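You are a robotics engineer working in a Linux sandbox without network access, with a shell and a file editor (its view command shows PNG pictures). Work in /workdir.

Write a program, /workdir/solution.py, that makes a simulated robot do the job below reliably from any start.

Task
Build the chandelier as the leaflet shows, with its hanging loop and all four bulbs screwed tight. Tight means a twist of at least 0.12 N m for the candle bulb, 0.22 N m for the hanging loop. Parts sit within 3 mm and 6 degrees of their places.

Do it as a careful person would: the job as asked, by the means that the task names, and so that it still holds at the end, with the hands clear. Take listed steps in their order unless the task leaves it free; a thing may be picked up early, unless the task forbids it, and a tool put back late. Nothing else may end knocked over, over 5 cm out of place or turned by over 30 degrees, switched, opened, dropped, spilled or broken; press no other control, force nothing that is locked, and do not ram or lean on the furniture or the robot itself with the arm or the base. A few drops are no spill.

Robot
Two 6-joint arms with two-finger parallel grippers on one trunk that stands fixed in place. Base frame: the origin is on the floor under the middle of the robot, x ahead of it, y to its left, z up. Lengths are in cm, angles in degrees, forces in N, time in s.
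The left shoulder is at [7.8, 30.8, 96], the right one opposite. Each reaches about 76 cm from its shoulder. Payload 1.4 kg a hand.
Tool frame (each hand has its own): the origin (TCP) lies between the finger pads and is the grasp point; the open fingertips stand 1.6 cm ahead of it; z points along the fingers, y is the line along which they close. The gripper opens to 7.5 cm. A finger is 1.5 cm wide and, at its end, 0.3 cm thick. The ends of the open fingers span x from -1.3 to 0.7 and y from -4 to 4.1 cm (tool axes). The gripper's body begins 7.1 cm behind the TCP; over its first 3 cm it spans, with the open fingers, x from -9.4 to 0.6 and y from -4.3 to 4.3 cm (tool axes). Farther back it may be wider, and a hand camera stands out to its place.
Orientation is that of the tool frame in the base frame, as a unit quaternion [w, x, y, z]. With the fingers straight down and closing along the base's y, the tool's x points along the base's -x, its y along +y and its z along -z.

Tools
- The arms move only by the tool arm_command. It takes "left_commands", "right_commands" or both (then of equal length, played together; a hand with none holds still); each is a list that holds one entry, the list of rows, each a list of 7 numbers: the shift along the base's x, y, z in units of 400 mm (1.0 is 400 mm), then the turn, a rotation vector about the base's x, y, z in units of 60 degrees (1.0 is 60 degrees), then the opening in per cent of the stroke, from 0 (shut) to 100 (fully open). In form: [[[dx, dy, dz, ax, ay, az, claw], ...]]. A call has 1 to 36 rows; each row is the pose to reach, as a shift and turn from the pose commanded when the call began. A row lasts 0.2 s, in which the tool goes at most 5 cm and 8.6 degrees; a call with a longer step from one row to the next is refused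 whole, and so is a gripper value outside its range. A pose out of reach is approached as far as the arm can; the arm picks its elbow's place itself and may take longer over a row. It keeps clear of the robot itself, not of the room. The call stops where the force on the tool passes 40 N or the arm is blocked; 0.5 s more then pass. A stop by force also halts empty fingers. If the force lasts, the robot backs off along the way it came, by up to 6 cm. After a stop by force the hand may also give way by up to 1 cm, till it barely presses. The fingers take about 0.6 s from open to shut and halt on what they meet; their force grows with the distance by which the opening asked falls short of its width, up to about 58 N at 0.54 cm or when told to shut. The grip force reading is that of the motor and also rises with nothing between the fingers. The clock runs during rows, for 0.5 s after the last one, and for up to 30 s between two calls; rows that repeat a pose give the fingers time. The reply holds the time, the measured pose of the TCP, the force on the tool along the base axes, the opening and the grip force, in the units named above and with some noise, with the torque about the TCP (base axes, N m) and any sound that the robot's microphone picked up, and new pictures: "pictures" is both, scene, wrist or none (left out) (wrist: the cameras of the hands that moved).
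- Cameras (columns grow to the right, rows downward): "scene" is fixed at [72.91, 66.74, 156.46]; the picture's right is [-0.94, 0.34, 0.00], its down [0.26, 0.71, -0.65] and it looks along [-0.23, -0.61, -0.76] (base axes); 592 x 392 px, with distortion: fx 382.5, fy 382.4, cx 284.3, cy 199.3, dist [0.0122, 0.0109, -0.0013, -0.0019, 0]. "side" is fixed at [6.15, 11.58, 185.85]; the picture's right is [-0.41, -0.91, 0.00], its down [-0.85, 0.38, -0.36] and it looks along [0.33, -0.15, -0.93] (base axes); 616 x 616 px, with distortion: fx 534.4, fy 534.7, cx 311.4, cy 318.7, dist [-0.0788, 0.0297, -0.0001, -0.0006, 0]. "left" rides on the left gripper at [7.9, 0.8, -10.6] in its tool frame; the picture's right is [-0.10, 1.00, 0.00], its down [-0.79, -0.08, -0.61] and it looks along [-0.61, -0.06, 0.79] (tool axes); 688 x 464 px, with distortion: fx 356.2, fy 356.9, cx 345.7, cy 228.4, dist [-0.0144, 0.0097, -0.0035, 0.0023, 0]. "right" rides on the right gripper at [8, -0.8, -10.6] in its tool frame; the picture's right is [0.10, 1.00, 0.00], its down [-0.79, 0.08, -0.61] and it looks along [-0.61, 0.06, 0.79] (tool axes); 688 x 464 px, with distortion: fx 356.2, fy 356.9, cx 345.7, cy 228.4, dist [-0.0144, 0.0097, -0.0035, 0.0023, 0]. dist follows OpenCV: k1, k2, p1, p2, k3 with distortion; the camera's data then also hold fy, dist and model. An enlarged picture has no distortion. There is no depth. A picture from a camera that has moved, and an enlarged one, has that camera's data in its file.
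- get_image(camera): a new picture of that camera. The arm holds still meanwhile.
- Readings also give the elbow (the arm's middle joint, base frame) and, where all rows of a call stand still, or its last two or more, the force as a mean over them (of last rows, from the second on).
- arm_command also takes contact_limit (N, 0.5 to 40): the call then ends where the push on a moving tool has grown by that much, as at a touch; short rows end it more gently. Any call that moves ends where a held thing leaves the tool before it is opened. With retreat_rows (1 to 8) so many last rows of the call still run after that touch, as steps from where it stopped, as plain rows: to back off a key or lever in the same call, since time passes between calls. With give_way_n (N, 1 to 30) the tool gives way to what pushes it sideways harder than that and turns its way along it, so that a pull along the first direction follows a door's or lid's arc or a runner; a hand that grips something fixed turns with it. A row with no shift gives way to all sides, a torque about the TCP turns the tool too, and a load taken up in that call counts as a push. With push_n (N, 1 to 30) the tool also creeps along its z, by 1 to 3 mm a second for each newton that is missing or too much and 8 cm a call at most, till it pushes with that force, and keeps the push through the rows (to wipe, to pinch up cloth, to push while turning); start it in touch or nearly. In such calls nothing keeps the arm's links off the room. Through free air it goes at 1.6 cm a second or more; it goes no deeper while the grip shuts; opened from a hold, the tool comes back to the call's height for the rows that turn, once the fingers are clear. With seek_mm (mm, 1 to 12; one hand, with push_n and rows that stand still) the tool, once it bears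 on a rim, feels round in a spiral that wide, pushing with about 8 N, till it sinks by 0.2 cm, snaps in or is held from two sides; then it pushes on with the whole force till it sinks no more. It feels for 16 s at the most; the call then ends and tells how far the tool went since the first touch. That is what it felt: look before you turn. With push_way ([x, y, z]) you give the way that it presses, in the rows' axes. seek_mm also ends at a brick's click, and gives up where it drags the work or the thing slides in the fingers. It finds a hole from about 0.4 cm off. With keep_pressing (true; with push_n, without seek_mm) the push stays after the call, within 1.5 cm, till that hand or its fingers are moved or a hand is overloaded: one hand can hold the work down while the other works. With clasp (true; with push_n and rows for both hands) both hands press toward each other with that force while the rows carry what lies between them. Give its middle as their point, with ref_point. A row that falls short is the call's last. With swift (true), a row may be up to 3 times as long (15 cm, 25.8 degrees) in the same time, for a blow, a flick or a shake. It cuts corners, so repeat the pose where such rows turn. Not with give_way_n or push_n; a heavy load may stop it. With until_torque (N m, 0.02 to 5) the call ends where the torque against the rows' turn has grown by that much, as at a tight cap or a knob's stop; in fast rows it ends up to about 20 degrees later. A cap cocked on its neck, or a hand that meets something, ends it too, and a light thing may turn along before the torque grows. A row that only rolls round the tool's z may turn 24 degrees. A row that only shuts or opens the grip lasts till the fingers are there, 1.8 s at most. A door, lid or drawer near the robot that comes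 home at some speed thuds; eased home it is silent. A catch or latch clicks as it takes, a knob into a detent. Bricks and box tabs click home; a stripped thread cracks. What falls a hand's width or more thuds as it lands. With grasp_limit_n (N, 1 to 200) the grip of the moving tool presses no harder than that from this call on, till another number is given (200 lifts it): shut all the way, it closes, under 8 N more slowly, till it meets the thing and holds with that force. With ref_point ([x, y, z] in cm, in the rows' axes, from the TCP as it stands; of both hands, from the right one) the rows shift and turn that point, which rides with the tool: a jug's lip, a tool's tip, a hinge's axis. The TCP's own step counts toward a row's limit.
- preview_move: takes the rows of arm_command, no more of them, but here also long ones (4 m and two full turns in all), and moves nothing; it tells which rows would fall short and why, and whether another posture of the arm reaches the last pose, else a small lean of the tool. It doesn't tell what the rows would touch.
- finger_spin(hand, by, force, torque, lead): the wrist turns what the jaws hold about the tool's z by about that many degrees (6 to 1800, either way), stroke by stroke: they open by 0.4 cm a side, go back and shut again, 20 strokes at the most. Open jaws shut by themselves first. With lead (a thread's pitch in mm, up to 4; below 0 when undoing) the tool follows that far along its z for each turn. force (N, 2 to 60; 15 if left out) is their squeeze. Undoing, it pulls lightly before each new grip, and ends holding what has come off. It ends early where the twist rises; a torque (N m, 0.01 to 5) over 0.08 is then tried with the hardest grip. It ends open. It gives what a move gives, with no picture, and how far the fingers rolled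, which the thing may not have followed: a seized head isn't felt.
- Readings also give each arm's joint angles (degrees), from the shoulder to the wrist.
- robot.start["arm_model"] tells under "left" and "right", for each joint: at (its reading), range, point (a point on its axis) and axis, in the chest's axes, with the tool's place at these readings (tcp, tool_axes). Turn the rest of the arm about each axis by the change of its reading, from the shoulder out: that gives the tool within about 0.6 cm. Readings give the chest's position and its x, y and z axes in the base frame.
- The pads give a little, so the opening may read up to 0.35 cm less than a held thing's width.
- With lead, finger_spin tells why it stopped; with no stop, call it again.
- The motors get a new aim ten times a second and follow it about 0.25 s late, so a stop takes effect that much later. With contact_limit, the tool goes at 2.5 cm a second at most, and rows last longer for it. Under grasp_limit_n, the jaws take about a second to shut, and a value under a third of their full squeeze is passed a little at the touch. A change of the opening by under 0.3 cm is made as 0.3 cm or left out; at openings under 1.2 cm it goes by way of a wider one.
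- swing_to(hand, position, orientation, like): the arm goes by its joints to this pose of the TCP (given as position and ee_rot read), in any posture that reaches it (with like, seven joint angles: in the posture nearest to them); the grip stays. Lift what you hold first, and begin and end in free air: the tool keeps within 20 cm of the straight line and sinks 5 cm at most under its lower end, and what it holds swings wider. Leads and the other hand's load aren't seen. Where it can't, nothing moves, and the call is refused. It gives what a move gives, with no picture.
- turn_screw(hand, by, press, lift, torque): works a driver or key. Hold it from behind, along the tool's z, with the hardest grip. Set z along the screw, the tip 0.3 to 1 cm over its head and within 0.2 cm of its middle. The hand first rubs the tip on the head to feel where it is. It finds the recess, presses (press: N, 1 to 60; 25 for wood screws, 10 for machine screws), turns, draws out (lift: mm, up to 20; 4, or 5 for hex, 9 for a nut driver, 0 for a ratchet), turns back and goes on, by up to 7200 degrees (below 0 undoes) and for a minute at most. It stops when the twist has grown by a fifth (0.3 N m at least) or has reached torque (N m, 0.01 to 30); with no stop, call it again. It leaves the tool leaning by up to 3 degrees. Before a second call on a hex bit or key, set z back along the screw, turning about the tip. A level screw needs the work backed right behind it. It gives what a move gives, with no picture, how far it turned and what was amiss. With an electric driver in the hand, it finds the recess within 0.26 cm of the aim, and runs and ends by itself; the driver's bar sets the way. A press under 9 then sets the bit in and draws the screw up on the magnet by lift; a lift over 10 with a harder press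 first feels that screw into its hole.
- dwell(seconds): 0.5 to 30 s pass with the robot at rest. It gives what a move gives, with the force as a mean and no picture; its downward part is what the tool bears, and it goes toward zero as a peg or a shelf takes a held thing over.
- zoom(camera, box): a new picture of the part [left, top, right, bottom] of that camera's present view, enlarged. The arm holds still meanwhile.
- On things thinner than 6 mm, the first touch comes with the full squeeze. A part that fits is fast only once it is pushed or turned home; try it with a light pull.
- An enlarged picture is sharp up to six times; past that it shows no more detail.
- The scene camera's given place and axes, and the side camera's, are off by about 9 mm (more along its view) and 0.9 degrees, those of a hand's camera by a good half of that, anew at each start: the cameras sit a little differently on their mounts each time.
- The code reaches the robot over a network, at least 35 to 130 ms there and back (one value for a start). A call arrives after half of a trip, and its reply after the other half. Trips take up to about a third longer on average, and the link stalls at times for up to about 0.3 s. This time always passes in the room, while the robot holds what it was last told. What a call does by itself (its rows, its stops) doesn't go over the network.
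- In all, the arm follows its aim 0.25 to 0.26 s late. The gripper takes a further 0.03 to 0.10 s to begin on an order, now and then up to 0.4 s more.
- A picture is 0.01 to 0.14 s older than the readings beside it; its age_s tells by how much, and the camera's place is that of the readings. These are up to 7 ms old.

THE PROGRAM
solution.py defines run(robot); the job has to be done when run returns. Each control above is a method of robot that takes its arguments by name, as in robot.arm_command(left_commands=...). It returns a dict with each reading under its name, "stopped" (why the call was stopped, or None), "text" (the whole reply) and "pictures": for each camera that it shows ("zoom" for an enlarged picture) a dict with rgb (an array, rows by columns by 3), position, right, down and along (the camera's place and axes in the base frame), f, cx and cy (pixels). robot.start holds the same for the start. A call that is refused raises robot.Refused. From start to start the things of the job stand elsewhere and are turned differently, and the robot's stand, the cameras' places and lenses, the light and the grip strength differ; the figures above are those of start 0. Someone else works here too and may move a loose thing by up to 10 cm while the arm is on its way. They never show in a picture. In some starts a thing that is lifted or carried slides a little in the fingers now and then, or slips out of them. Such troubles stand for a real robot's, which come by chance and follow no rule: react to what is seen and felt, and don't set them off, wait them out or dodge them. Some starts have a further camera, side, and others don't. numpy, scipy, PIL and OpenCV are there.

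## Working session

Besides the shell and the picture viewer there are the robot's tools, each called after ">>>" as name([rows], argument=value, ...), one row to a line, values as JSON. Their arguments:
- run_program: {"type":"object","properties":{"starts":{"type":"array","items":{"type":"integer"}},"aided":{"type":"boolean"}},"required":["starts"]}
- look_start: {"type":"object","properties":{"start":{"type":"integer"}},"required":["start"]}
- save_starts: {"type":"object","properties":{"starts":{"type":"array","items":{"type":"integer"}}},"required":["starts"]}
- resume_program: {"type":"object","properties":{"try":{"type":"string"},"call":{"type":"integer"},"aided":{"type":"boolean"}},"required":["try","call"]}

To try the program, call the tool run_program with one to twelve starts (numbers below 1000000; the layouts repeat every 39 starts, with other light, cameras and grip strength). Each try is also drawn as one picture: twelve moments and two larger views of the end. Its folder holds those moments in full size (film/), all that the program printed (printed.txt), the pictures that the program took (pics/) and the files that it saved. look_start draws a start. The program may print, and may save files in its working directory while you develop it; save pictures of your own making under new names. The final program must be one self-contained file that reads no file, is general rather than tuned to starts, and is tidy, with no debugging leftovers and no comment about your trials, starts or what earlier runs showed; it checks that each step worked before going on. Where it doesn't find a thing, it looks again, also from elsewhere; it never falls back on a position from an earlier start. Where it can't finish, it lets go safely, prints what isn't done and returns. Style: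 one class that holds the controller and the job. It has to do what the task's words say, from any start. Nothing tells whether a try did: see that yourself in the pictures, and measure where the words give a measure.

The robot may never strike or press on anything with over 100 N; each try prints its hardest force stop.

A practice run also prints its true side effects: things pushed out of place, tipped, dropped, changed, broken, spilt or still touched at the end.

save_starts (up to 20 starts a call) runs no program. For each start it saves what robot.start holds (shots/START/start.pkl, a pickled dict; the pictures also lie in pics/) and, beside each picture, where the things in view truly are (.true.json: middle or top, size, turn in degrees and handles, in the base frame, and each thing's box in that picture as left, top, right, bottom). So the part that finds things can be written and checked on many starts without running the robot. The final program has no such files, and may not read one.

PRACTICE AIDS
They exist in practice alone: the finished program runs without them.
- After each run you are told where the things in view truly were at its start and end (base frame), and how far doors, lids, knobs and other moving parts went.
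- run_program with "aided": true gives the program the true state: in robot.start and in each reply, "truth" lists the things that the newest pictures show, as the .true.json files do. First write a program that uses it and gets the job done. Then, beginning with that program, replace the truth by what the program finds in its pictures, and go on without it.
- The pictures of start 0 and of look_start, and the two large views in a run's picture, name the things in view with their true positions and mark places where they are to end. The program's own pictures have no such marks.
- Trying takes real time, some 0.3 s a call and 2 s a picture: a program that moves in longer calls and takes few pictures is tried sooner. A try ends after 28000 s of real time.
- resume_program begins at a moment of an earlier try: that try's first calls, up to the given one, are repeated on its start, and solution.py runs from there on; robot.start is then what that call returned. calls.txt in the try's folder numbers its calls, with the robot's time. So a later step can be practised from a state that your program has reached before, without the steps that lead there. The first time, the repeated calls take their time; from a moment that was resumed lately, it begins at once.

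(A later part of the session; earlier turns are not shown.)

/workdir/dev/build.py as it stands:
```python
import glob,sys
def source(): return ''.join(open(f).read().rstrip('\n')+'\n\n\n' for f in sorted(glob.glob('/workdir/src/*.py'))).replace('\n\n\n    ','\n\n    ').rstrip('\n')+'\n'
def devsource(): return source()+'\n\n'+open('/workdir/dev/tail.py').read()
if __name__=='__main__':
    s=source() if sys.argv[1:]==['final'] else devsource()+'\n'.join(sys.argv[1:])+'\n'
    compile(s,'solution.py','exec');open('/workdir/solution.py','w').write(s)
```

```bash
cd /workdir; cat src/k_skills.py src/l_job.py
```

```text
    # ------------------------------------------------------------ handling

    def close_on(self, plan):
        """Go to a thing, see that it is still there, and close the fingers on it."""
        hand, item, arm = plan.hand, plan.item, self.arms[plan.hand]
        before = item.frame
        self.travel(hand, raised(before @ plan.grasp, hover_over(item)), plan.opening)
        if not self.sight_loose(hand, item):
            raise Setback(f"the {item.kind.name} is not where it was")
        if is_round(item.kind, item.frame):
            item.frame = pose(item.frame[:3, 3], before[:3, :3])
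        change = gap(item.frame @ plan.grasp, before @ plan.grasp)
        if length(change[:3]) > 1.2 or length(change[3:]) > 8:
            raise Setback(f"the {item.kind.name} has moved")
        goal = item.frame @ plan.grasp
        self.glide(hand, raised(goal, 1.5))
        self.glide(hand, goal, 0.5)
        if length(gap(self.tool(hand), goal)[:3]) > 0.25:
            self.glide(hand, goal, 0.5)
        if self.tool(hand)[2, 3] > goal[2, 3] + 0.6:
            raise Setback(f"the fingers do not get down beside the {item.kind.name}")
        held = inverse(self.tool(hand)) @ item.frame
        if abs(self.grip(hand, 0.0, item.kind.squeeze) - grasps_of(item.kind).width + 0.1) > 0.45:
            self.grip(hand, plan.opening)
            raise Setback(f"the fingers have missed the {item.kind.name}")
        arm.item, arm.held = item, pose(-Y * carry(held, item.kind.grips[0][0])[1]) @ held

    def take(self, plan):
        """Pick a part up, and note how to put it back."""
        item = plan.item
        self.close_on(plan)
        self.arms[plan.hand].source = Record(**{**vars(plan), "goal": item.frame, "holder": item.holder})
        item.holder = None
        self.rise(plan.hand, hover_over(item) + 3.0 * (item.kind is ARM))

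    def let_go(self, hand, opening=None):
        """Open the fingers a little and rise clear of the thing."""
        arm = self.arms[hand]
        item, arm.item = arm.item, None
        self.grip(hand, opening or grasps_of(item.kind).width + 1.2)
        self.rise(hand, hover_over(item))

    def set_down(self, plan):
        """Carry the held part to its goal on the table or in a holder."""
        hand, item = plan.hand, plan.item
        self.travel(hand, raised(plan.goal @ plan.grasp, 4.0))
        self.sight_held(hand, [self.look(hand)])
        goal = self.tool_for(hand, plan.goal)
        self.glide(hand, raised(goal, 2.0 if plan.holder else 0.6))
        if plan.holder:
            self.rock_down(hand, plan.goal)
        else:
            self.glide(hand, raised(goal, -0.15), 0.25, force=-0.8 * Z)
        item.frame, item.holder = plan.goal, plan.holder
        try:
            self.let_go(hand, min(plan.opening, grasps_of(item.kind).width + 1.2))
        finally:
            item.frame = plan.goal
        self.sight_loose(hand, item)

    def tool_for(self, hand, frame):
        """The tool's pose that puts the held thing at a pose; a round one may be turned about its own axis."""
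        arm = self.arms[hand]
        tool = frame @ inverse(arm.held)
        if arm.item.kind is ARM or arm.item.kind.period and not is_upright(frame):
            return tool
        now = self.tool(hand) @ arm.held
        return pose(frame[:3, 3], swing(now[:3, 2], frame[:3, 2]) @ now[:3, :3]) @ inverse(arm.held)

    def slide_hub(self, plan):
        """Slide the hub over the table with the hand taking about half of its weight."""
        hand, arm = plan.hand, self.arms[plan.hand]
        self.close_on(plan)
        goal = plan.goal @ inverse(arm.held)
        pull = 6 * Z + 2 * unit(gap(goal, self.tool(hand))[:3] * (1, 1, 0))
        try:
            self.follow(hand, [self.joints(hand)], 6 * Z, 0.6)
            for _ in range(3):
                self.glide(hand, goal, 1.0, force=pull, stride=1.2)
                miss = gap(goal, self.tool(hand))[:3] * (1, 1, 0)
                if length(miss) < 0.7:
                    break
                pull = 6 * Z + pull * (1, 1, 0) * 0.6 + np.minimum(1.5 * length(miss), 3) * unit(miss)
        finally:
            arm.item = None
            self.hub.frame = pose(np.r_[self.hub.frame[:2, 3], TABLE], turn(Z * heading(self.hub.frame[:3, 0])))
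            self.follow(hand, [self.joints(hand)], NO_FORCE, 0.6)
            self.grip(hand, 4.0)
        self.rise(hand, 6.0)
        self.find_chandelier()

    def aim_at(self, hand, place):
        """Look at the held part and its seat together. Returns the seat's pose as this hand sees it."""
        item, base = self.arms[hand].item, self.base_of(place)
        mouth = carry(raised(self.seat_pose(place), place.mouth), place.kind.tip)
        views = [self.look(hand), self.look(hand, (mouth + middle_of(item)) / 2, 6.5 if place.kind is ARM else 5.0)]
        if not self.sight_held(hand, views):
            raise Setback(f"the {item.kind.name} does not sit in the hand as it should")
        frame = self.sight_base(views, base, mouth)
        if frame is None:
            self.seats_in_doubt = True
            raise Setback(f"the seat of the {item.kind.name} is not where it was")
        return pose((frame @ place.frame)[:3, 3], turn(Z * heading(frame[:3, 0])) @ place.frame[:3, :3])

    def tipped(self, hand, frame, lean, shift):
        """The tool's pose that puts the held part at a pose, leant about its tip by a vector (degrees) and shifted."""
        tip = carry(frame, self.arms[hand].item.kind.tip)
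        return pose(tip + shift, turn(np.cross(Z, lean))) @ pose(-tip) @ self.tool_for(hand, frame)

    def tip_from(self, hand, frame):
        """How far the held part's tip is from where it would be with the part at a pose."""
        item = self.arms[hand].item
        return carry(item.frame, item.kind.tip) - carry(frame, item.kind.tip)

    def feel_in(self, hand, place, attempt):
        """Tip the held part, set it on the mouth of its seat short of the middle, and sweep it on while righting it.

        Its low edge dips in and so leads it to the middle. Returns the seat's pose if the part has sunk in."""
        sort = place.kind
        mouth = raised(self.aim_at(hand, place), place.mouth)
        outward = unit((mouth[:3, 3] - foot(hand)) * (1, 1, 0))
        ways = about(2, np.arange(45, 360, 90)) @ mouth[:3, 0] if sort is ARM else about(2, np.arange(0, 360, 45)) @ outward
        leans = ways * (TIPPING if sort.peg else -TIPPING)
        tools = np.array([self.tipped(hand, mouth, lean, 0.5 * Z) for lean in leans])
        costs = self.stand_costs(hand, tools, [0], grasps_of(sort).width, self.others(self.arms[hand].item), -0.5)
        best = (costs + 3 * np.abs(ways @ outward) + attempt * self.random.uniform(0, 2, len(ways))).argmin()
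        way, lean = ways[best], leans[best]
        self.glide(hand, self.tipped(hand, mouth, lean, Z - 0.25 * way), 0.6)
        mouth = raised(self.aim_at(hand, place), place.mouth)
        for _ in range(3):
            self.glide(hand, self.tipped(hand, mouth, lean, 0.5 * Z - 0.25 * way), 0.3)
            self.glide(hand, self.tipped(hand, mouth, lean, -0.2 * Z - 0.25 * way), 0.2, force=-1.2 * Z)
            touch = self.tip_from(hand, mouth)
            if abs(touch @ np.cross(Z, way)) < 0.15 and abs(touch @ way + 0.25) < 0.2:
                break
        leant, ahead, depth, push = (np.interp(range(16), (0, 5, 12, 15), values) for values in SWEEP)
        tools = np.array([self.tipped(hand, mouth, a * lean, b * way - c * Z) for a, b, c in zip(leant, ahead, depth)])
        self.follow(hand, self.readings(hand, tools), push[:, None] * way - 1.2 * Z)
        end = self.tip_from(hand, mouth)
        if end[2] < max(touch[2] - 0.3, -0.45) and length(end[:2]) < 0.45:
            return pose(end * (1, 1, 0) - place.mouth * Z) @ mouth
        return None

    def rock_down(self, hand, frame):
        """Press the held part down to a pose, rocking it less and less so that it does not bind."""
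        height = self.tip_from(hand, frame)[2]
        shares = np.linspace(1, 0, 20)
        leans = about(2, 1080 * shares) @ X * 2.0 * np.minimum(2 * shares, 1)[:, None]
        tools = [self.tipped(hand, frame, lean, height * max(2 * share - 1, 0) * Z) for lean, share in zip(leans, shares)]
        self.follow(hand, self.readings(hand, np.array(tools)), -2.5 * Z)

    def insert(self, plan):
        """Bring the held part to its seat and let it go there."""
        hand, place, item = plan.hand, plan.seat, plan.item
        turned = pose(axes=turn(Z * plan.yaw))
        self.travel(hand, raised(self.seat_pose(place) @ turned @ plan.grasp, place.mouth + HOVER))
        for attempt in range(5):
            frame = self.feel_in(hand, place, attempt)
            if frame is not None:
                break
            self.draw_back(hand)
        else:
            raise Setback(f"the {place.kind.name} does not go onto its seat")
        goal = raised(frame, plan.drop)
        try:
            if not place.twist and place.kind is not ARM:
                self.glide(hand, self.tool_for(hand, goal), 0.8, force=-0.5 * Z)
            if self.tip_from(hand, goal)[2] > 0.4:
                self.rock_down(hand, goal)
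            self.follow(hand, [self.joints(hand)], -0.5 * Z, 0.3)
        finally:
            axes = frame[:3, :3] if place.kind is ARM else turn(Z * heading(item.frame[:3, 0]))
            self.let_go(hand)
            item.frame = pose(self.seat_pose(place)[:3, 3] + plan.drop * bool(place.twist) * Z, axes)
            item.seat, place.part = place, item

    def twist(self, hand):
        """The torque (N m) with which the wrist's last joint is held back in a clockwise turn."""
        axes = self.read(hand)[:3, :3]
        force, torque = np.array(self.state[hand + "_force"]), np.array(self.state[hand + "_torque"])
        return float((torque + np.cross(axes @ HAND / 100, force)) @ -axes[:, 2])

    def screw(self, item):
        """Turn a part that stands on its thread, stroke by stroke. Returns whether it has got tight."""
        place, (point, ahead, width) = item.seat, item.kind.grips[0]
        plan = self.choose_strokes(item.kind, item.frame, self.others(item))
        if np.isinf(plan.cost):
            raise Setback(f"no hand can turn the {item.kind.name}")
        hand, arm = plan.hand, self.arms[plan.hand]

        def tools(first, last, sink=0.0):
            yaws = np.linspace(first, last, int(abs(last - first) / 6.5) + 2)
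            axes = aim(yaws, plan.tilt)
            places = carry(item.frame, point) - ahead * axes[..., 2] - np.linspace(0, sink, len(yaws))[:, None] * Z
            return readings_for(hand, poses(places, axes), arm.errors)

        yaw, turned, firm = plan.entry, 0.0, 0
        self.travel(hand, raised(true_tool(hand, tools(yaw, yaw)[0], arm.errors), 4.5), plan.opening)
        if self.height_of(self.look(hand), item) is None and self.setbacks < 2:
            raise Setback(f"the {item.kind.name} does not show on its thread")
        self.glide(hand, true_tool(hand, tools(yaw, yaw)[0], arm.errors), 0.8)
        floor = self.seat_pose(place)[2, 3]
        for _ in range(40):
            start = plan.high
            if item.kind.period:
                askew = (start - heading(item.frame[:3, 0])) % 180
                start -= askew - 20 if 20 < askew < min(160, plan.high - plan.low - 20) else 0
            end = max(plan.low, start - 190) if item.kind.period else plan.low
            self.follow(hand, tools(yaw, start))
            sink = min((start - end) / 360 * PITCH, max(item.frame[2, 3] - floor, 0))
            try:
                if self.grip(hand, 0.0, 12 + 75 * place.twist) < width - 0.8:
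                    raise Setback(f"the fingers have missed the {item.kind.name}")
                stopped = self.follow(hand, tools(start, end, sink), -12 * place.twist * Z, until_torque=0.05 + 1.2 * place.twist)
                twist = self.twist(hand) / np.cos(np.radians(plan.tilt))
                yaw = start - (start - heading(-self.tool(hand)[:3, 0] * (1, 1, 0)) + 20) % 360 + 20
                if stopped:
                    self.follow(hand, [self.joints(hand)], NO_FORCE)
            finally:
                self.grip(hand, plan.opening)
            item.frame = raised(spun(item.frame, item.frame[:3, 3], yaw - start), -sink * (start - yaw) / (start - end))
            turned += start - yaw
            firm = firm + 1 + (twist > 0.12 + 1.5 * place.twist) if stopped and twist > 0.1 + place.twist else 0
            if firm > 1 or turned > 2000:
                break
        self.follow(hand, tools(yaw, plan.entry))
        self.rise(hand, 5.5)
        return firm > 1
    # ------------------------------------------------------------ the steps

    def set_aside(self, item, places, site, reserved=()):
        plan = self.choose_spot(item, places, site, reserved)
        if np.isinf(plan.cost):
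            raise Setback(f"no hand can move the {item.kind.name}")
        self.take(plan)
        self.set_down(plan)

    def in_the_way(self, site, lane):
        """The loose parts that lie where the chandelier is to stand or pass, or that it would put out of reach."""
        whole, found = self.built(site), []
        for step in self.steps[1:]:
            then = self.built(site, step[0].kind)
            for item in (item for item in self.things if item.kind is step[0].kind):
                touches = max(overlap(item, other) for other in then + whole[:5] + lane) > -1.0
                if not touches and length(middle_of(item) - site[:3, 3]) < 28:
                    rest = [other for other in self.others(item) if other is not self.hub and other.kind is not ARM]
                    touches = self.ease(item, rest + then) > self.ease(item, rest) + 3.5
                if touches:
                    found.append((item, step))
        return found

    def make_room(self):
        """One move toward a hub that stands at its site with nothing in the way. Returns whether all is ready."""
        if not self.comb([HUB, ARM], np.array([35.0, 0.0, TABLE])):
            raise Setback("the hub or an arm is not to be found")
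        self.hub = next(item for item in self.things if item.kind is HUB)
        site = self.site = self.site if self.site and self.site.start is self.hub.frame else self.choose_site()
        if np.isinf(site.cost):
            raise Setback("there is no room to build the chandelier")
        count = 0 if site.stays else int(length(site.frame[:3, 3] - self.hub.frame[:3, 3]) / 2) + 2
        lane = [thing(HUB, pose(place)) for place in np.linspace(self.hub.frame[:3, 3], site.frame[:3, 3], count)[1:]]
        blocking = self.in_the_way(site.frame, lane)
        if blocking:
            costs = [self.ease(item, self.others(item)) + self.setbacks * self.random.uniform(0, 4) for item, _ in blocking]
            self.set_aside(*blocking[int(np.argmin(costs))], site.frame, lane)
        elif not site.stays:
            self.slide_hub(self.choose_slide(site.frame))
        return site.stays and not blocking

    def mount(self, step):
        """One move toward a finished step: fetch a part and fit it, or see a fitted one home. Returns whether all is done."""
        sort = step[0].kind
        if self.seats_in_doubt:
            self.find_chandelier()
            self.seats_in_doubt = False
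        if all(place.done or not place.part for place in step):
            if not any(item.kind is sort and not item.seat for item in self.things):
                if not self.comb([sort], self.hub.frame[:3, 3], True):
                    raise Setback(f"a {sort.name} is not to be found")
            plan = self.choose([place for place in step if not place.part])
            if np.isinf(plan.cost):
                self.set_aside(plan.item, [plan.seat], self.hub.frame)
                return False
            self.take(plan)
            self.insert(plan)
        self.finish(next(place for place in step if place.part and not place.done))
        return all(place.done for place in step)

    def finish(self, place):
        """See that the part on a seat is there and home, and screw it tight if it has a thread."""
        item, name = place.part, place.kind.name
        height = self.inspect(item, item.frame[2, 3] - self.seat_pose(place)[2, 3])
        if height is None:
            self.forget(item)
            if self.comb([item.kind], middle_of(item), True):
                place.part = None
                raise Setback(f"the {name} has fallen off its seat")
            self.things.append(item)
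        self.draw_back(min(SIDE, key=lambda hand: self.arms[hand].parked))
        place.tries += 1
        if place.twist:
            tight = self.screw(item)
            height = self.inspect(item)
            if not tight and (height or 0) > 0.5:
                item.seat = place.part = None
            if not tight or (height or 0) > 0.3 and place.tries < 2:
                raise Setback(f"the {name} is not tight on its seat")
        elif (height or 0) > 0.15 + 0.1 * place.tries and np.isfinite(self.ease(item, self.others(item))):
            item.seat = place.part = None
            raise Setback(f"the {name} has stuck above its place")
        place.done = True

    def recover(self):
        """Get the hands empty and clear: a held part goes back to where it was, and one that has fallen is looked for."""
        for hand, arm in self.arms.items():
            item = arm.item
            if item and self.grip(hand, 0.0, item.kind.squeeze) < 0.4:
                arm.item = None
                self.forget(item)
            self.draw_back(hand)
            if arm.item:
                self.set_down(arm.source)
            elif item:
                self.comb([item.kind], middle_of(item), True)

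    def persist(self, move, moves):
        """Repeat a move till it tells that its work is done, recovering from setbacks. Returns whether it has got there."""
        for _ in range(moves):
            try:
                self.recover()
                done, self.setbacks = move(), 0
                if done:
                    return True
            except Setback as trouble:
                print(f"Setback: {trouble}.")
                self.setbacks += 1
                if self.setbacks > 6:
                    break
        return False

    def leave(self):
        """Put down what is still held and take the hands away."""
        self.recover()
        for hand in SIDE:
            self.park(hand)
        return True

    def build(self):
        going = self.hub or self.persist(self.survey, 3)
        going = going and (any(place.part for place in self.steps[0]) or self.persist(self.make_room, 24))
        for step in self.steps:
            going = going and (all(place.done for place in step) or self.persist(functools.partial(self.mount, step), 20))
        self.setbacks = 0
        self.persist(self.leave, 4)
        undone = [place.kind.name for step in self.steps for place in step if not place.done]
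        print(f"Not fitted: {', '.join(undone)}." if undone else "The chandelier is built.")


def run(robot):
    Builder(robot).build()
```

```bash
cd /workdir; cat dev/tail.py; cat dev/mock.py; cat dev/lg.sh dev/rp.py dev/ed.py
```

```text
# ---- development tail
import pickle,time,os,traceback,functools,sys
np.set_printoptions(precision=2,suppress=True,linewidth=200)
KINDS={k:v for k,v in list(globals().items()) if isinstance(v,Record) and hasattr(v,'rests')}
class Pk(pickle.Pickler):
    def persistent_id(s,o):
        if isinstance(o,Record):
            for k,v in KINDS.items():
                if o is v: return ('k',k)
                if o is v.shape: return ('s',k)
class Un(pickle.Unpickler):
    def persistent_load(s,p): return KINDS[p[1]] if p[0]=='k' else KINDS[p[1]].shape
def dump_state(b,f):
    for a in b.arms.values(): a.lens.rgb=None;a.lens.maps={}
    Pk(open(f,'wb')).dump({k:v for k,v in vars(b).items() if k not in('robot','logf','state','last_view','prev_views')}|{'state':{k:v for k,v in b.state.items() if k not in('pictures','arm_model','truth')}})
def overlay(view,things):
    im=view.rgb[:,:,::-1].copy();block_view(view,things)
    for t in things:
        d=outline(view,t.shape,t.frame,t)
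        for p in d.pixels: cv2.circle(im,tuple(np.round(p*16).astype(int)),13,(0,255,0),-1,cv2.LINE_AA,4)
    return im
def short(x):
    if isinstance(x,Record):
        if hasattr(x,'rests'): return x.name
        if hasattr(x,'rating'): return f'{x.kind.name.split()[-1]}@{middle_of(x)}'
        if hasattr(x,'mouth'): return f'seat:{x.kind.name.split()[-1]}{round(heading((x.base or x).frame[:3,0]))}'
        if hasattr(x,'rgb'): return 'view'
        return '{'+' '.join(f'{k}={short(v)}' for k,v in vars(x).items() if k not in('lane',))+'}'
    if isinstance(x,np.ndarray) and x.shape==(4,4): return f'<{x[:3,3]} tilt {np.degrees(np.arccos(min(1,abs(x[2,2])))):.0f} yaw {heading(x[:3,0]):.0f}>'
    if isinstance(x,(float,np.floating)): return f'{x:.2f}'
    if isinstance(x,(list,tuple)): return '['+', '.join(short(y) for y in x[:4])+(']' if len(x)<5 else '...]')
    return str(x).replace('\n',' ')[:80]
class Dev(Builder):
    n=0;depth=0;last_view=None
    quiet=0;record=False
    def log(s,*a):
        if s.quiet: return
        s.logf.write(f'{s.n:4d} {s.state["t"]:6.1f} '+' '*s.depth+' '.join(str(x) for x in a)+'\n');s.logf.flush()
    def call(s,control,**k):
        r=super().call(control,**k);s.n+=1
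        if s.record:
            with open('replies.pkl','ab') as f: pickle.dump((s.n,control,{**{a:b for a,b in r.items() if a!='truth'},'pictures':{c:{**p,'rgb':cv2.imencode('.png',p['rgb'],[cv2.IMWRITE_PNG_COMPRESSION,1])[1]} for c,p in (r.get('pictures') or {}).items()}}),f)
        more=[l for l in r['text'].split('\n') if l.strip() and 'stops so far' not in l and not l.strip().startswith(('left','right','chest','t:','pictures'))] if control not in('zoom','get_image') else []
        if more or r.get('stopped'): s.log('!',r.get('stopped'),*more)
        return r
    def look(s,*a,**k):
        v=super().look(*a,**k);v.n=s.n;s.last_view=v;s.prev_views=(getattr(s,'prev_views',[])+[v])[-2:];return v
    def follow(s,hand,path,force=None,*a,**k):
        try: return super().follow(hand,path,force,*a,**k)
        finally:
            arm=s.arms[hand];e=gap(s.read(hand),links(hand,np.array(path)[-1])[3])
            s.log('.',hand[0],len(path),s.tool(hand)[:3,3],'miss',e,'' if force is None else f'F{np.reshape(force,(-1,3))[-1]}',np.array(s.state[hand+'_force']).round(0),f'op {s.state[hand+"_opening"]}',*(['tip',carry(arm.item.frame,arm.item.kind.tip)-getattr(s,'mouth',np.zeros(3))] if arm.item else []))
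    def tip_from(s,hand,frame):
        r=super().tip_from(hand,frame);s.log('tip',r);return r
    def tipped(s,hand,frame,lean,shift):
        s.mouth=carry(frame,s.arms[hand].item.kind.tip);return super().tipped(hand,frame,lean,shift)
def wrap_(name,save=False,pic=False,args=True):
    inner=getattr(Dev,name)
    def f(s,*a,**k):
        if save: dump_state(s,f'state_{s.n:04d}_{name}.pkl')
        t0=time.process_time()
        if not name.startswith(('choose','in_the','grip','twist','sight','height','aim')): s.log(name,*[short(x) for x in a if args])
        s.depth+=1;s.quiet+=name=='choose_site';held={h:x.held for h,x in s.arms.items()};r='EXC'
        try:
            r=inner(s,*a,**k);return r
        except Setback as e: r='SETBACK '+str(e);raise
        finally:
            s.depth-=1;s.quiet-=name=='choose_site';dt=time.process_time()-t0;extra=[]
            if name=='sight_held': extra=[gap(s.arms[a[0]].held,held[a[0]])]
            if name=='sight_loose': extra=[short(a[1]),round(a[1].rating,2)]
            if r is not None or extra: s.log('->',name,short(r),*extra,f'cpu {dt:.1f}' if dt>0.5 else '')
            if pic and s.last_view is not None: cv2.imwrite(f'v{s.last_view.n:04d}_{name}.jpg',np.hstack([cv2.resize(overlay(v,s.things),(688,464)) for v in (s.prev_views if name=='aim_at' else [s.last_view])]))
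    setattr(Dev,name,f)
_best_fit=best_fit;CUR=[None]
def best_fit(views,shape,frames,*a,**k):
    r=_best_fit(views,shape,frames,*a,**k)
    if CUR[0] and sys._getframe(1).f_code.co_name not in('polish','discover'): CUR[0].log('fit',sys._getframe(1).f_code.co_name,f'{r[1]:.2f} share {r[2]:.2f}',gap(r[0],frames[0]))
    return r
for _n in('survey','mount','make_room','screw'):
    if hasattr(Dev,_n): wrap_(_n,save=True,args=_n!='mount')
for _n in('choose','choose_spot','choose_strokes','choose_slide','choose_site','in_the_way','take','insert','set_down','slide_hub','feel_in','comb','find_chandelier','twist','grip','sight_held','finish','inspect','rock_down'):
    if hasattr(Dev,_n): wrap_(_n,args=_n in('comb',))
for _n in('sight_loose','aim_at','height_of'): wrap_(_n,pic=True,args=False)
def run(robot):
    if robot.start['t']>1: robot.start['pictures']=pickle.load(open('/workdir/shots/0/start.pkl','rb'))['pictures']
    Dev.record=True;b=Dev(robot);b.logf=open('log.txt','w');CUR[0]=b
    if os.path.exists('/workdir/dev/resume.txt') and robot.start['t']>1:
        st=Un(open(open('/workdir/dev/resume.txt').read().strip(),'rb')).load();st.pop('state');vars(b).update(st);b.depth=0
    import builtins;globals()['print']=lambda *a:(b.log('PRINT',*a),builtins.print(*a))
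    try: b.build()
    except BaseException: b.log(traceback.format_exc());traceback.print_exc(limit=-2)
    dump_state(b,'state_end.pkl');print('calls',b.n,'cpu',round(time.process_time()),'MB',__import__('resource').getrusage(0).ru_maxrss//1024,'seated',sum(bool(p.part) for st in b.steps for p in st))
_persist=Dev.recover
def _rec(s):
    if s.setbacks>3: raise RuntimeError('dev abort')
    _persist(s)
Dev.recover=_rec
"kinematic dry run of the plan: python mock.py map..."
import sys,pickle,time,os
from build import devsource
exec(devsource())
ALL={q.name:q for q in AT_START+(LEAFLET,RACK,ARM)}
class Rob:
    def __init__(s):
        s.start=pickle.load(open('/workdir/shots/0/start.pkl','rb'));s.st={k:v for k,v in s.start.items() if k!='pictures'};s.b=None
        s.cmd={h:pose(s.st[h+'_position'],Rotation.from_quat(np.roll(s.st[h+'_ee_rot'],-1)).as_matrix()) for h in SIDE}
    def arm_command(s,**k):
        for h in SIDE:
            if h+'_commands' in k:
                rows=np.array(k[h+'_commands'][0]);assert len(rows)<=36
                T=[s.cmd[h]]+[nudge(s.cmd[h],r[:6]*([40]*3+[60]*3)) for r in rows]
                for a,b in zip(T,T[1:]):
                    g=gap(b,a);assert length(g[:3])<=5 and length(g[3:])<=8.6,g
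                s.cmd[h]=T[-1];s.st['t']+=0.2*len(rows)+0.6
                p=s.b.wish if s.b.wish is not None else T[-1]
                s.st[h+'_position']=list(p[:3,3]);s.st[h+'_ee_rot']=list(np.roll(Rotation.from_matrix(p[:3,:3]).as_quat(),1))
                s.st[h+'_opening']=max(rows[-1,6]*.075,s.b.width)
        return dict(s.st,stopped=None,text='')
    def get_image(s,camera,box=None):
        b=s.b;arm=b.arms[camera];L=arm.lens;size=np.array([688,464]);f,c=356.,np.array([345.,228.])
        if box is not None:
            k=688/(box[2]-box[0]);f*=k;c=(c-box[:2])*k
        cam=b.read(camera)@MOUNT[camera];im=np.full((464,688,3),(200,160,110),np.uint8)
        v=Record(f=f,centre=c,size=size,frame=camera_pose(camera,b.joints(camera),arm.errors,arm.play),opening=s.st[camera+'_opening'],mount=nudge(MOUNT[camera],arm.errors[15:]));block_view(v,b.things)
        for t in b.things:
            d=outline(v,t.shape,t.frame,t)
            for p,a in zip(d.pixels,d.across):
                p=p-a*0.9;e=np.array([-a[1],a[0]])*d.scale*0.17
                cv2.line(im,tuple(np.round((p-e)*16).astype(int)),tuple(np.round((p+e)*16).astype(int)),(60,50,40),1,cv2.LINE_AA,4)
        pic=dict(rgb=im,f=f,cx=c[0],cy=c[1],position=cam[:3,3],right=cam[:3,0],down=cam[:3,1],along=cam[:3,2])
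        return dict(s.st,stopped=None,text='',pictures={camera if box is None else 'zoom':pic})
    def zoom(s,camera,box): return s.get_image(camera,box)
VISION=bool(os.environ.get('V'))
class Mock(Dev):
    wish=None;width=0;strokes=0
    def follow(s,hand,path,*a,**k):
        s.wish=links(hand,np.array(path)[-1])[3];return super().follow(hand,path,*a,**k)
    def close_on(s,plan):
        s.width=grasps_of(plan.item.kind).width-.1;super().close_on(plan)
    def grip(s,hand,*a):
        s.wish=s.read(hand);return super().grip(hand,*a)
    def look(s,*a,**k):
        s.pics+=1
        return super().look(*a,**k) if VISION else 1
    if not VISION:
        def sight_loose(s,h,i): s.pics+=1;return True
        def sight_held(s,*a): return True
        def sight_base(s,v,base,*a): return base.frame
        def height_of(s,v,item): return item.frame[2,3]-s.seat_pose(item.seat)[2,3]
        def search(s,*a,**k): pass
    def twist(s,h): return 1.0
    def send(s,hand,tools,**k):
        r=super().send(hand,tools,**k)
        if 'until_torque' in k:
            s.strokes+=1
            if s.strokes%7==0: return 'torque'
def mock(n):
    V,T,err=pickle.load(open(f'/tmp/map{n}.pkl','rb'));del V
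    r=Rob();b=r.b=Mock(r);b.pics=0;b.logf=open(f'/tmp/mock{n}.txt','w');CUR[0]=b
    b.things=[thing(ALL[q],f) for q,f in T]
    full=[t for t in b.things if t.kind is FULL_RACK][0];b.forget(full);rack=thing(RACK,full.frame);b.things+=[rack]+[thing(ARM,rack.frame@p,rack) for p in RACK_PLACES]
    for t in b.things:
        if t.kind is BULB and is_upright(t.frame): t.holder=[u for u in b.things if u.kind is BLOCK][0]
    b.hub=[t for t in b.things if t.kind is HUB][0]
    x0,y0=full.frame[0,3]-7.8,full.frame[1,3]+4.95;b.table=Record(near=x0-7.5,left=y0+39,right=y0-90.5,top=TABLE)
    for h in SIDE: b.arms[h].errors=err[h]
    return b
if __name__=='__main__':
  os.chdir('/tmp')
  for n in sys.argv[1:]:
    b=mock(n);t0=time.process_time()
    try: b.build()
    except BaseException: traceback.print_exc(limit=-3)
    print(n,'calls',b.n,'t',round(b.state['t']),'pics',b.pics,'cpu',round(time.process_time()-t0),'seated',sum(bool(p.part) for st in b.steps for p in st))
#!/bin/bash
# lg.sh run from to [all]
awk -v a=$2 -v b=$3 '$1>=a && $1<=b' /workdir/runs/$1/log.txt | grep -v -e ' comb \[hub, arm\]' -e '-> comb True' -e '-> sight_held' -e ' mount $' -e '-> mount False' | if [ -z "$4" ]; then grep -v '^ *[0-9]* *[0-9.]* *\. '; else cat; fi | sed -E 's/ +/ /g; s/\[ /[/g; s/ \]/]/g; s/([ [-])0\./\1./g' | cut -c1-${W:-190}
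"replay helpers: from rp import *; b=at('024_start2',97); b.look(...) etc."
import sys,glob,pickle,os,json
from build import devsource
exec(devsource())
class Replay:
    class Refused(Exception): pass
    def __init__(s,run,n):
        s.start=pickle.load(open('/workdir/shots/0/start.pkl','rb'));s.rep={};s.n=n
        p=f'/workdir/runs/{run}/replies.pkl'
        if os.path.exists(p):
            with open(p,'rb') as f:
                try:
                    while True: k,c,r=pickle.load(f);s.rep[k]=(c,r)
                except EOFError: pass
    def get(s,k):
        c,r=s.rep[k];return c,{**r,'pictures':{a:{**p,'rgb':cv2.imdecode(p['rgb'],1)} for a,p in r['pictures'].items()}}
    def __getattr__(s,name):
        def f(**k):
            s.n+=1
            if s.n not in s.rep: raise EOFError('end of record')
            c,r=s.get(s.n)
            if c!=name: raise EOFError(f'diverged at {s.n}: {name} for {c}')
            return r
        return f
def at(run,n,log=True):
    fs=sorted(f for f in glob.glob(f'/workdir/runs/{run}/state_[0-9]*.pkl') if int(os.path.basename(f)[6:10])<=n and 'screw' not in f) if n!='end' else [f'/workdir/runs/{run}/state_end.pkl']
    st=Un(open(fs[-1],'rb')).load();r=Replay(run,st.get('n',0));b=Dev(r);b.state.update(st.pop('state'));vars(b).update(st);b.depth=0
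    b.logf=sys.stdout if log else open('/dev/null','w');CUR[0]=b;os.makedirs('/tmp/rp',exist_ok=True);os.chdir('/tmp/rp');return b
def picture(path):
    j=json.load(open(path[:-4]+'.json'));j['rgb']=cv2.imread(path)[:,:,::-1].copy();return j
def sub(f,a,b,n=1):
    f='/workdir/src/'+f if '/' not in f else f
    s=open(f).read();assert a in s,(f,a);open(f,'w').write(s.replace(a,b) if n==0 else s.replace(a,b,n))
def between(f,a,b,new):
    f='/workdir/src/'+f if '/' not in f else f
    s=open(f).read();i=s.index(a);j=s.index(b,i) if b else len(s);open(f,'w').write(s[:i]+new+s[j:])
```

```bash
cd /workdir/dev; cat st.py; python st.py 025 | cut -c1-150 | head -120
```

```text
import sys,glob,re,collections
tot=collections.defaultdict(lambda:[0,0])
for d in sorted(glob.glob(f'/workdir/runs/{sys.argv[1]}_*')):
    L=open(d+'/log.txt').read().split('\n');kind=None;out=[];cur=None
    for l in L:
        m=re.search(r'-> choose \{cost=\S+ item=(\w+)@.*hand=(\w).* tilt (\d+) yaw (\S+)>',l)
        if m: kind=m[1];out.append(f'\n  {l.split()[0]} {kind} {m[2]} t{m[3]} y{m[4]}:')
        w=l.split()
        if len(w)>2 and w[2]=='feel_in': cur=[];out.append(cur);tot[kind][0]+=1
        elif len(w)>2 and w[2]=='tip' and cur is not None: cur.append(re.findall(r'-?\d+\.\d*',l.split('tip')[1]))
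        elif '-> feel_in <' in l: cur.append('OK');cur=None;tot[kind][1]+=1
        elif '-> inspect' in l: out.append(' h'+w[4])
    if len(sys.argv)>2:
        txt=''.join(o if isinstance(o,str) else ' ['+' '.join(x if isinstance(x,str) else ','.join(str(round(float(v)*100)) for v in x) for x in o[-2-('OK' in o):])+f'{"*"*(len(o)-2-("OK" in o))}]' for o in out)
        print(d.split('/')[-1]+''.join('\n'+t for t in txt.split('\n') if re.search(sys.argv[2],t)))
print({k:f'{v[1]}/{v[0]}' for k,v in tot.items()})
{'arm': '31/47', 'cover': '7/10', 'column': '5/5', 'collar': '4/4', 'loop': '4/4'}
```

```bash
cd /workdir/dev; python st.py 025 . | cut -c1-220; grep -h PRINT ../runs/025_start*/log.txt | cut -c1-120
```

```text
025_start0
  97 arm l t8 y90: [-11,-12,18 -16,-27,11] [-11,25,23 11,-14,-70 OK] h0.00
  127 arm l t15 y90: [-6,-7,-51 -5,0,-124 OK] h-0.09
  147 arm l t45 y120: [4,20,-66 18,25,-99 OK**] h0.04
  171 arm l t0 y-30: [-1,-4,-16 -6,-8,-111 OK**] h0.10
  195 cover r t38 y-150: [-16,5,-26 0,-17,-112 OK] h-0.00
  217 column r t23 y-90: [-26,21,2 -9,-3,-105 OK] h-0.03
  238 collar r t23 y180: [-9,13,0 -16,6,-110 OK] h0.06
  258 loop r t82 y90: [-25,6,-29 3,-22,-78 OK*] hEXC
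025_start1
  96 arm l t15 y90: [17,5,8 -15,-5,-102 OK*] h-0.04
  119 arm l t0 y90: [-20,3,34 -12,-9,-87 OK] h0.03
  139 arm l t45 y120: [12,19,-43 24,30,-117 OK**] h0.12
  163 arm r t23 y30: [-26,-5,14 -23,-18,-71 OK**] h0.10
  188 cover r t15 y-135:
  197 cover r t38 y-165: []
  216 cover r t15 y-150: [-24,4,-21 -10,-18,-117 OK**] h0.16
  242 column r t15 y75: [1,-11,-20 -4,-19,-98 OK] h0.01
  263 collar r t45 y150:
  269 collar r t45 y150:
025_start13
  95 arm l t15 y90: [11,13,12 -7,-1,-95 OK] h-0.05
  116 arm l t0 y90: [-19,-2,37 -3,-20,-25 OK] h0.05
  136 arm l t38 y120:
  150 arm l t38 y120: [27,-33,21 -6,-14,-116 OK**] h0.01
  174 arm l t52 y-150: [-53,44,-56 -28,28,-108 OK**]
  221 arm r t15 y90:
025_start2
  110 arm l t15 y90: [29,32,21 15,6,-95 OK**] h-0.03
  134 arm l t8 y90: [13,2,-20 23,14,-89 OK] h0.17
  154 arm l t30 y120: [23,1,50 10,14,-134 OK] h0.11
  176 arm l t15 y-30: [26,-5,17 -31,-44,-9**] [11,-9,57 -45,-10,5] [15,-8,53 -58,3,0] [16,-8,15 -98,11,-16*] [-46,-8,8 -20,-20,204**]
  244 arm l t15 y-30: [15,-3,56 -31,-28,-11 OK]
  322 cover r t15 y45:
  325 cover r t38 y180: []
  344 cover r t38 y180: [-4,-41,-36 -12,-28,-113 OK**] h0.50
  370 cover r t15 y105: [-30,18,9 -10,-4,-121 OK] h0.55
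025_start3
  81 arm l t0 y90: [0,-1,-37 -18,-4,-90 OK**] h0.08
  105 arm l t15 y90: [-13,0,-56 -26,-4,-106 OK**] h-0.08
  129 arm l t8 y75: [2,-39,26 -20,-1,-101 OK*] h0.16
  153 arm l t0 y-15: [7,10,-7 -69,-17,-105*] [-10,25,-11 -37,-32,-30**] [9,9,16 -62,12,-101] [12,8,-10 -51,19,-111*] [-10,36,-28 -23,8,-84 OK] h0.14
  217 cover r t38 y90: [14,-17,0 -10,-26,-114 OK*] h0.06
  241 column l t23 y90: [15,22,9 -14,13,-60 OK] h0.10
  263 collar l t23 y150: [-8,19,-29 -13,14,-90 OK**] h0.07
  288 loop r t82 y90: [-7,3,-38 -9,1,-64 OK] h0.56 hEXC
025_start5
  69 arm l t15 y90: [-9,-12,-62 -9,-6,-126 OK] h-0.10
  90 arm l t8 y90: [15,-8,-51 5,-11,-97 OK] h0.05
  110 arm l t52 y120: [13,9,11 -13,-19,-86 OK*] h-0.04
  132 arm l t0 y-30: [-11,-12,-35 -20,-24,-99 OK] h-0.04
  153 cover r t38 y-165: [-30,18,4 -24,-12,-119 OK*] h-0.03
  177 column r t23 y135: [22,-39,11 -16,-18,-100 OK**] h0.03
  202 collar r t23 y-120: [11,-15,5 3,-16,-77 OK*] h0.01
  225 loop r t68 y-90: [-23,9,-11 0,-20,-66 OK]
025_start8
  54 arm l t15 y90: [-10,-8,-49 -20,-18,-121 OK] h-0.09
  75 arm l t0 y90: [-3,-22,-42 12,-3,-94 OK] h0.04
  95 arm l t38 y150: [36,-9,23 3,-2,-120 OK] h-0.01
  115 arm r t30 y30: [-13,16,31 -18,-27,3] [11,-16,34 -47,-34,-2**] [26,4,-5 -65,-11,-13*] [-10,10,42 1,-46,7] [4,-40,-24 -17,-31,134***]
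025_start9
  109 arm l t15 y90: [-11,-7,-43 -21,-12,-123 OK] h-0.08
  129 arm l t8 y90: [-33,-11,18 -12,-11,4**] [-4,30,14 0,2,-87 OK**] h-0.03
  166 arm l t8 y90: [-19,-16,85 11,7,-126 OK] h0.06
  186 arm l t0 y0: [-7,19,19 11,-13,-93 OK] h-0.04
  206 cover r t38 y-120: []
  226 cover r t30 y120: [27,-28,10 7,-29,-101 OK] h0.03
  247 column r t23 y-90: [25,-21,8 6,-18,-94 OK*] h0.12
  270 collar r t23 y105: [-4,7,-12 11,-16,-141 OK] h0.07
  292 loop r t60 y-90: [-23,9,-5 4,6,-62 OK]
{'arm': '31/47', 'cover': '7/10', 'column': '5/5', 'collar': '4/4', 'loop': '4/4'}
 287  539.2 PRINT calls 287 cpu 106 MB 539 seated 8
 194  398.4 PRINT Setback: the right arm was stopped: stopped in row 4 (right hand): the held thing left the tool; the c
 206  416.3 PRINT Setback: the seat of the hub cover is not where it was.
 268  523.5 PRINT Setback: the fingers do not get down beside the brass collar.
 271  525.8 PRINT Setback: the right arm cannot reach its aim.
 271  525.8 PRINT Setback: no hand can move the brass collar.
 271  525.8 PRINT Setback: no hand can move the brass collar.
 271  525.8 PRINT calls 271 cpu 80 MB 363 seated 6
 150  342.1 PRINT Setback: the arm is not where it was.
 221  487.8 PRINT Setback: the arm has fallen off its seat.
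 270  639.8 PRINT Setback: the arm is not where it was.
 317  777.9 PRINT Setback: a arm is not to be found.
 363  908.7 PRINT Setback: a arm is not to be found.
 363  908.7 PRINT calls 363 cpu 219 MB 363 seated 3
 236  447.2 PRINT Setback: the arm does not go onto its seat.
 325  658.8 PRINT Setback: the hub cover is not where it was.
 334  676.4 PRINT Setback: the seat of the hub cover is not where it was.
 370  737.3 PRINT Setback: the hub cover has stuck above its place.
 392  775.7 PRINT Setback: the hub cover has stuck above its place.
 392  775.7 PRINT calls 392 cpu 156 MB 363 seated 4
 376  783.8 PRINT Setback: the fingers have missed the hanging loop.
 438  925.9 PRINT Setback: the hanging loop does not show on its thread.
 525 1151.4 PRINT Setback: the fingers have missed the hanging loop.
 535 1174.6 PRINT calls 535 cpu 150 MB 582 seated 8
 261  478.1 PRINT Setback: the right arm was stopped: stopped in row 9 (right hand): the held thing left the tool; the c
 318  596.0 PRINT Setback: the hanging loop does not show on its thread.
 337  625.7 PRINT Setback: the hanging loop has fallen off its seat.
 337  625.7 PRINT Setback: no hand can move the hanging loop.
 337  625.7 PRINT calls 337 cpu 116 MB 366 seated 7
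 178  320.6 PRINT Setback: the arm does not go onto its seat.
 234  479.4 PRINT Setback: the arm is not where it was.
 280  605.7 PRINT Setback: a arm is not to be found.
 326  735.4 PRINT Setback: a arm is not to be found.
 326  735.4 PRINT calls 326 cpu 174 MB 363 seated 3
 216  434.0 PRINT Setback: the seat of the hub cover is not where it was.
 370  726.7 PRINT Setback: the hanging loop does not show on its thread.
 381  747.7 PRINT Setback: the hanging loop has fallen off its seat.
 381  747.7 PRINT Setback: no hand can move the hanging loop.
 381  747.7 PRINT Setback: no hand can move the hanging loop.
 381  747.7 PRINT calls 381 cpu 134 MB 362 seated 7
```

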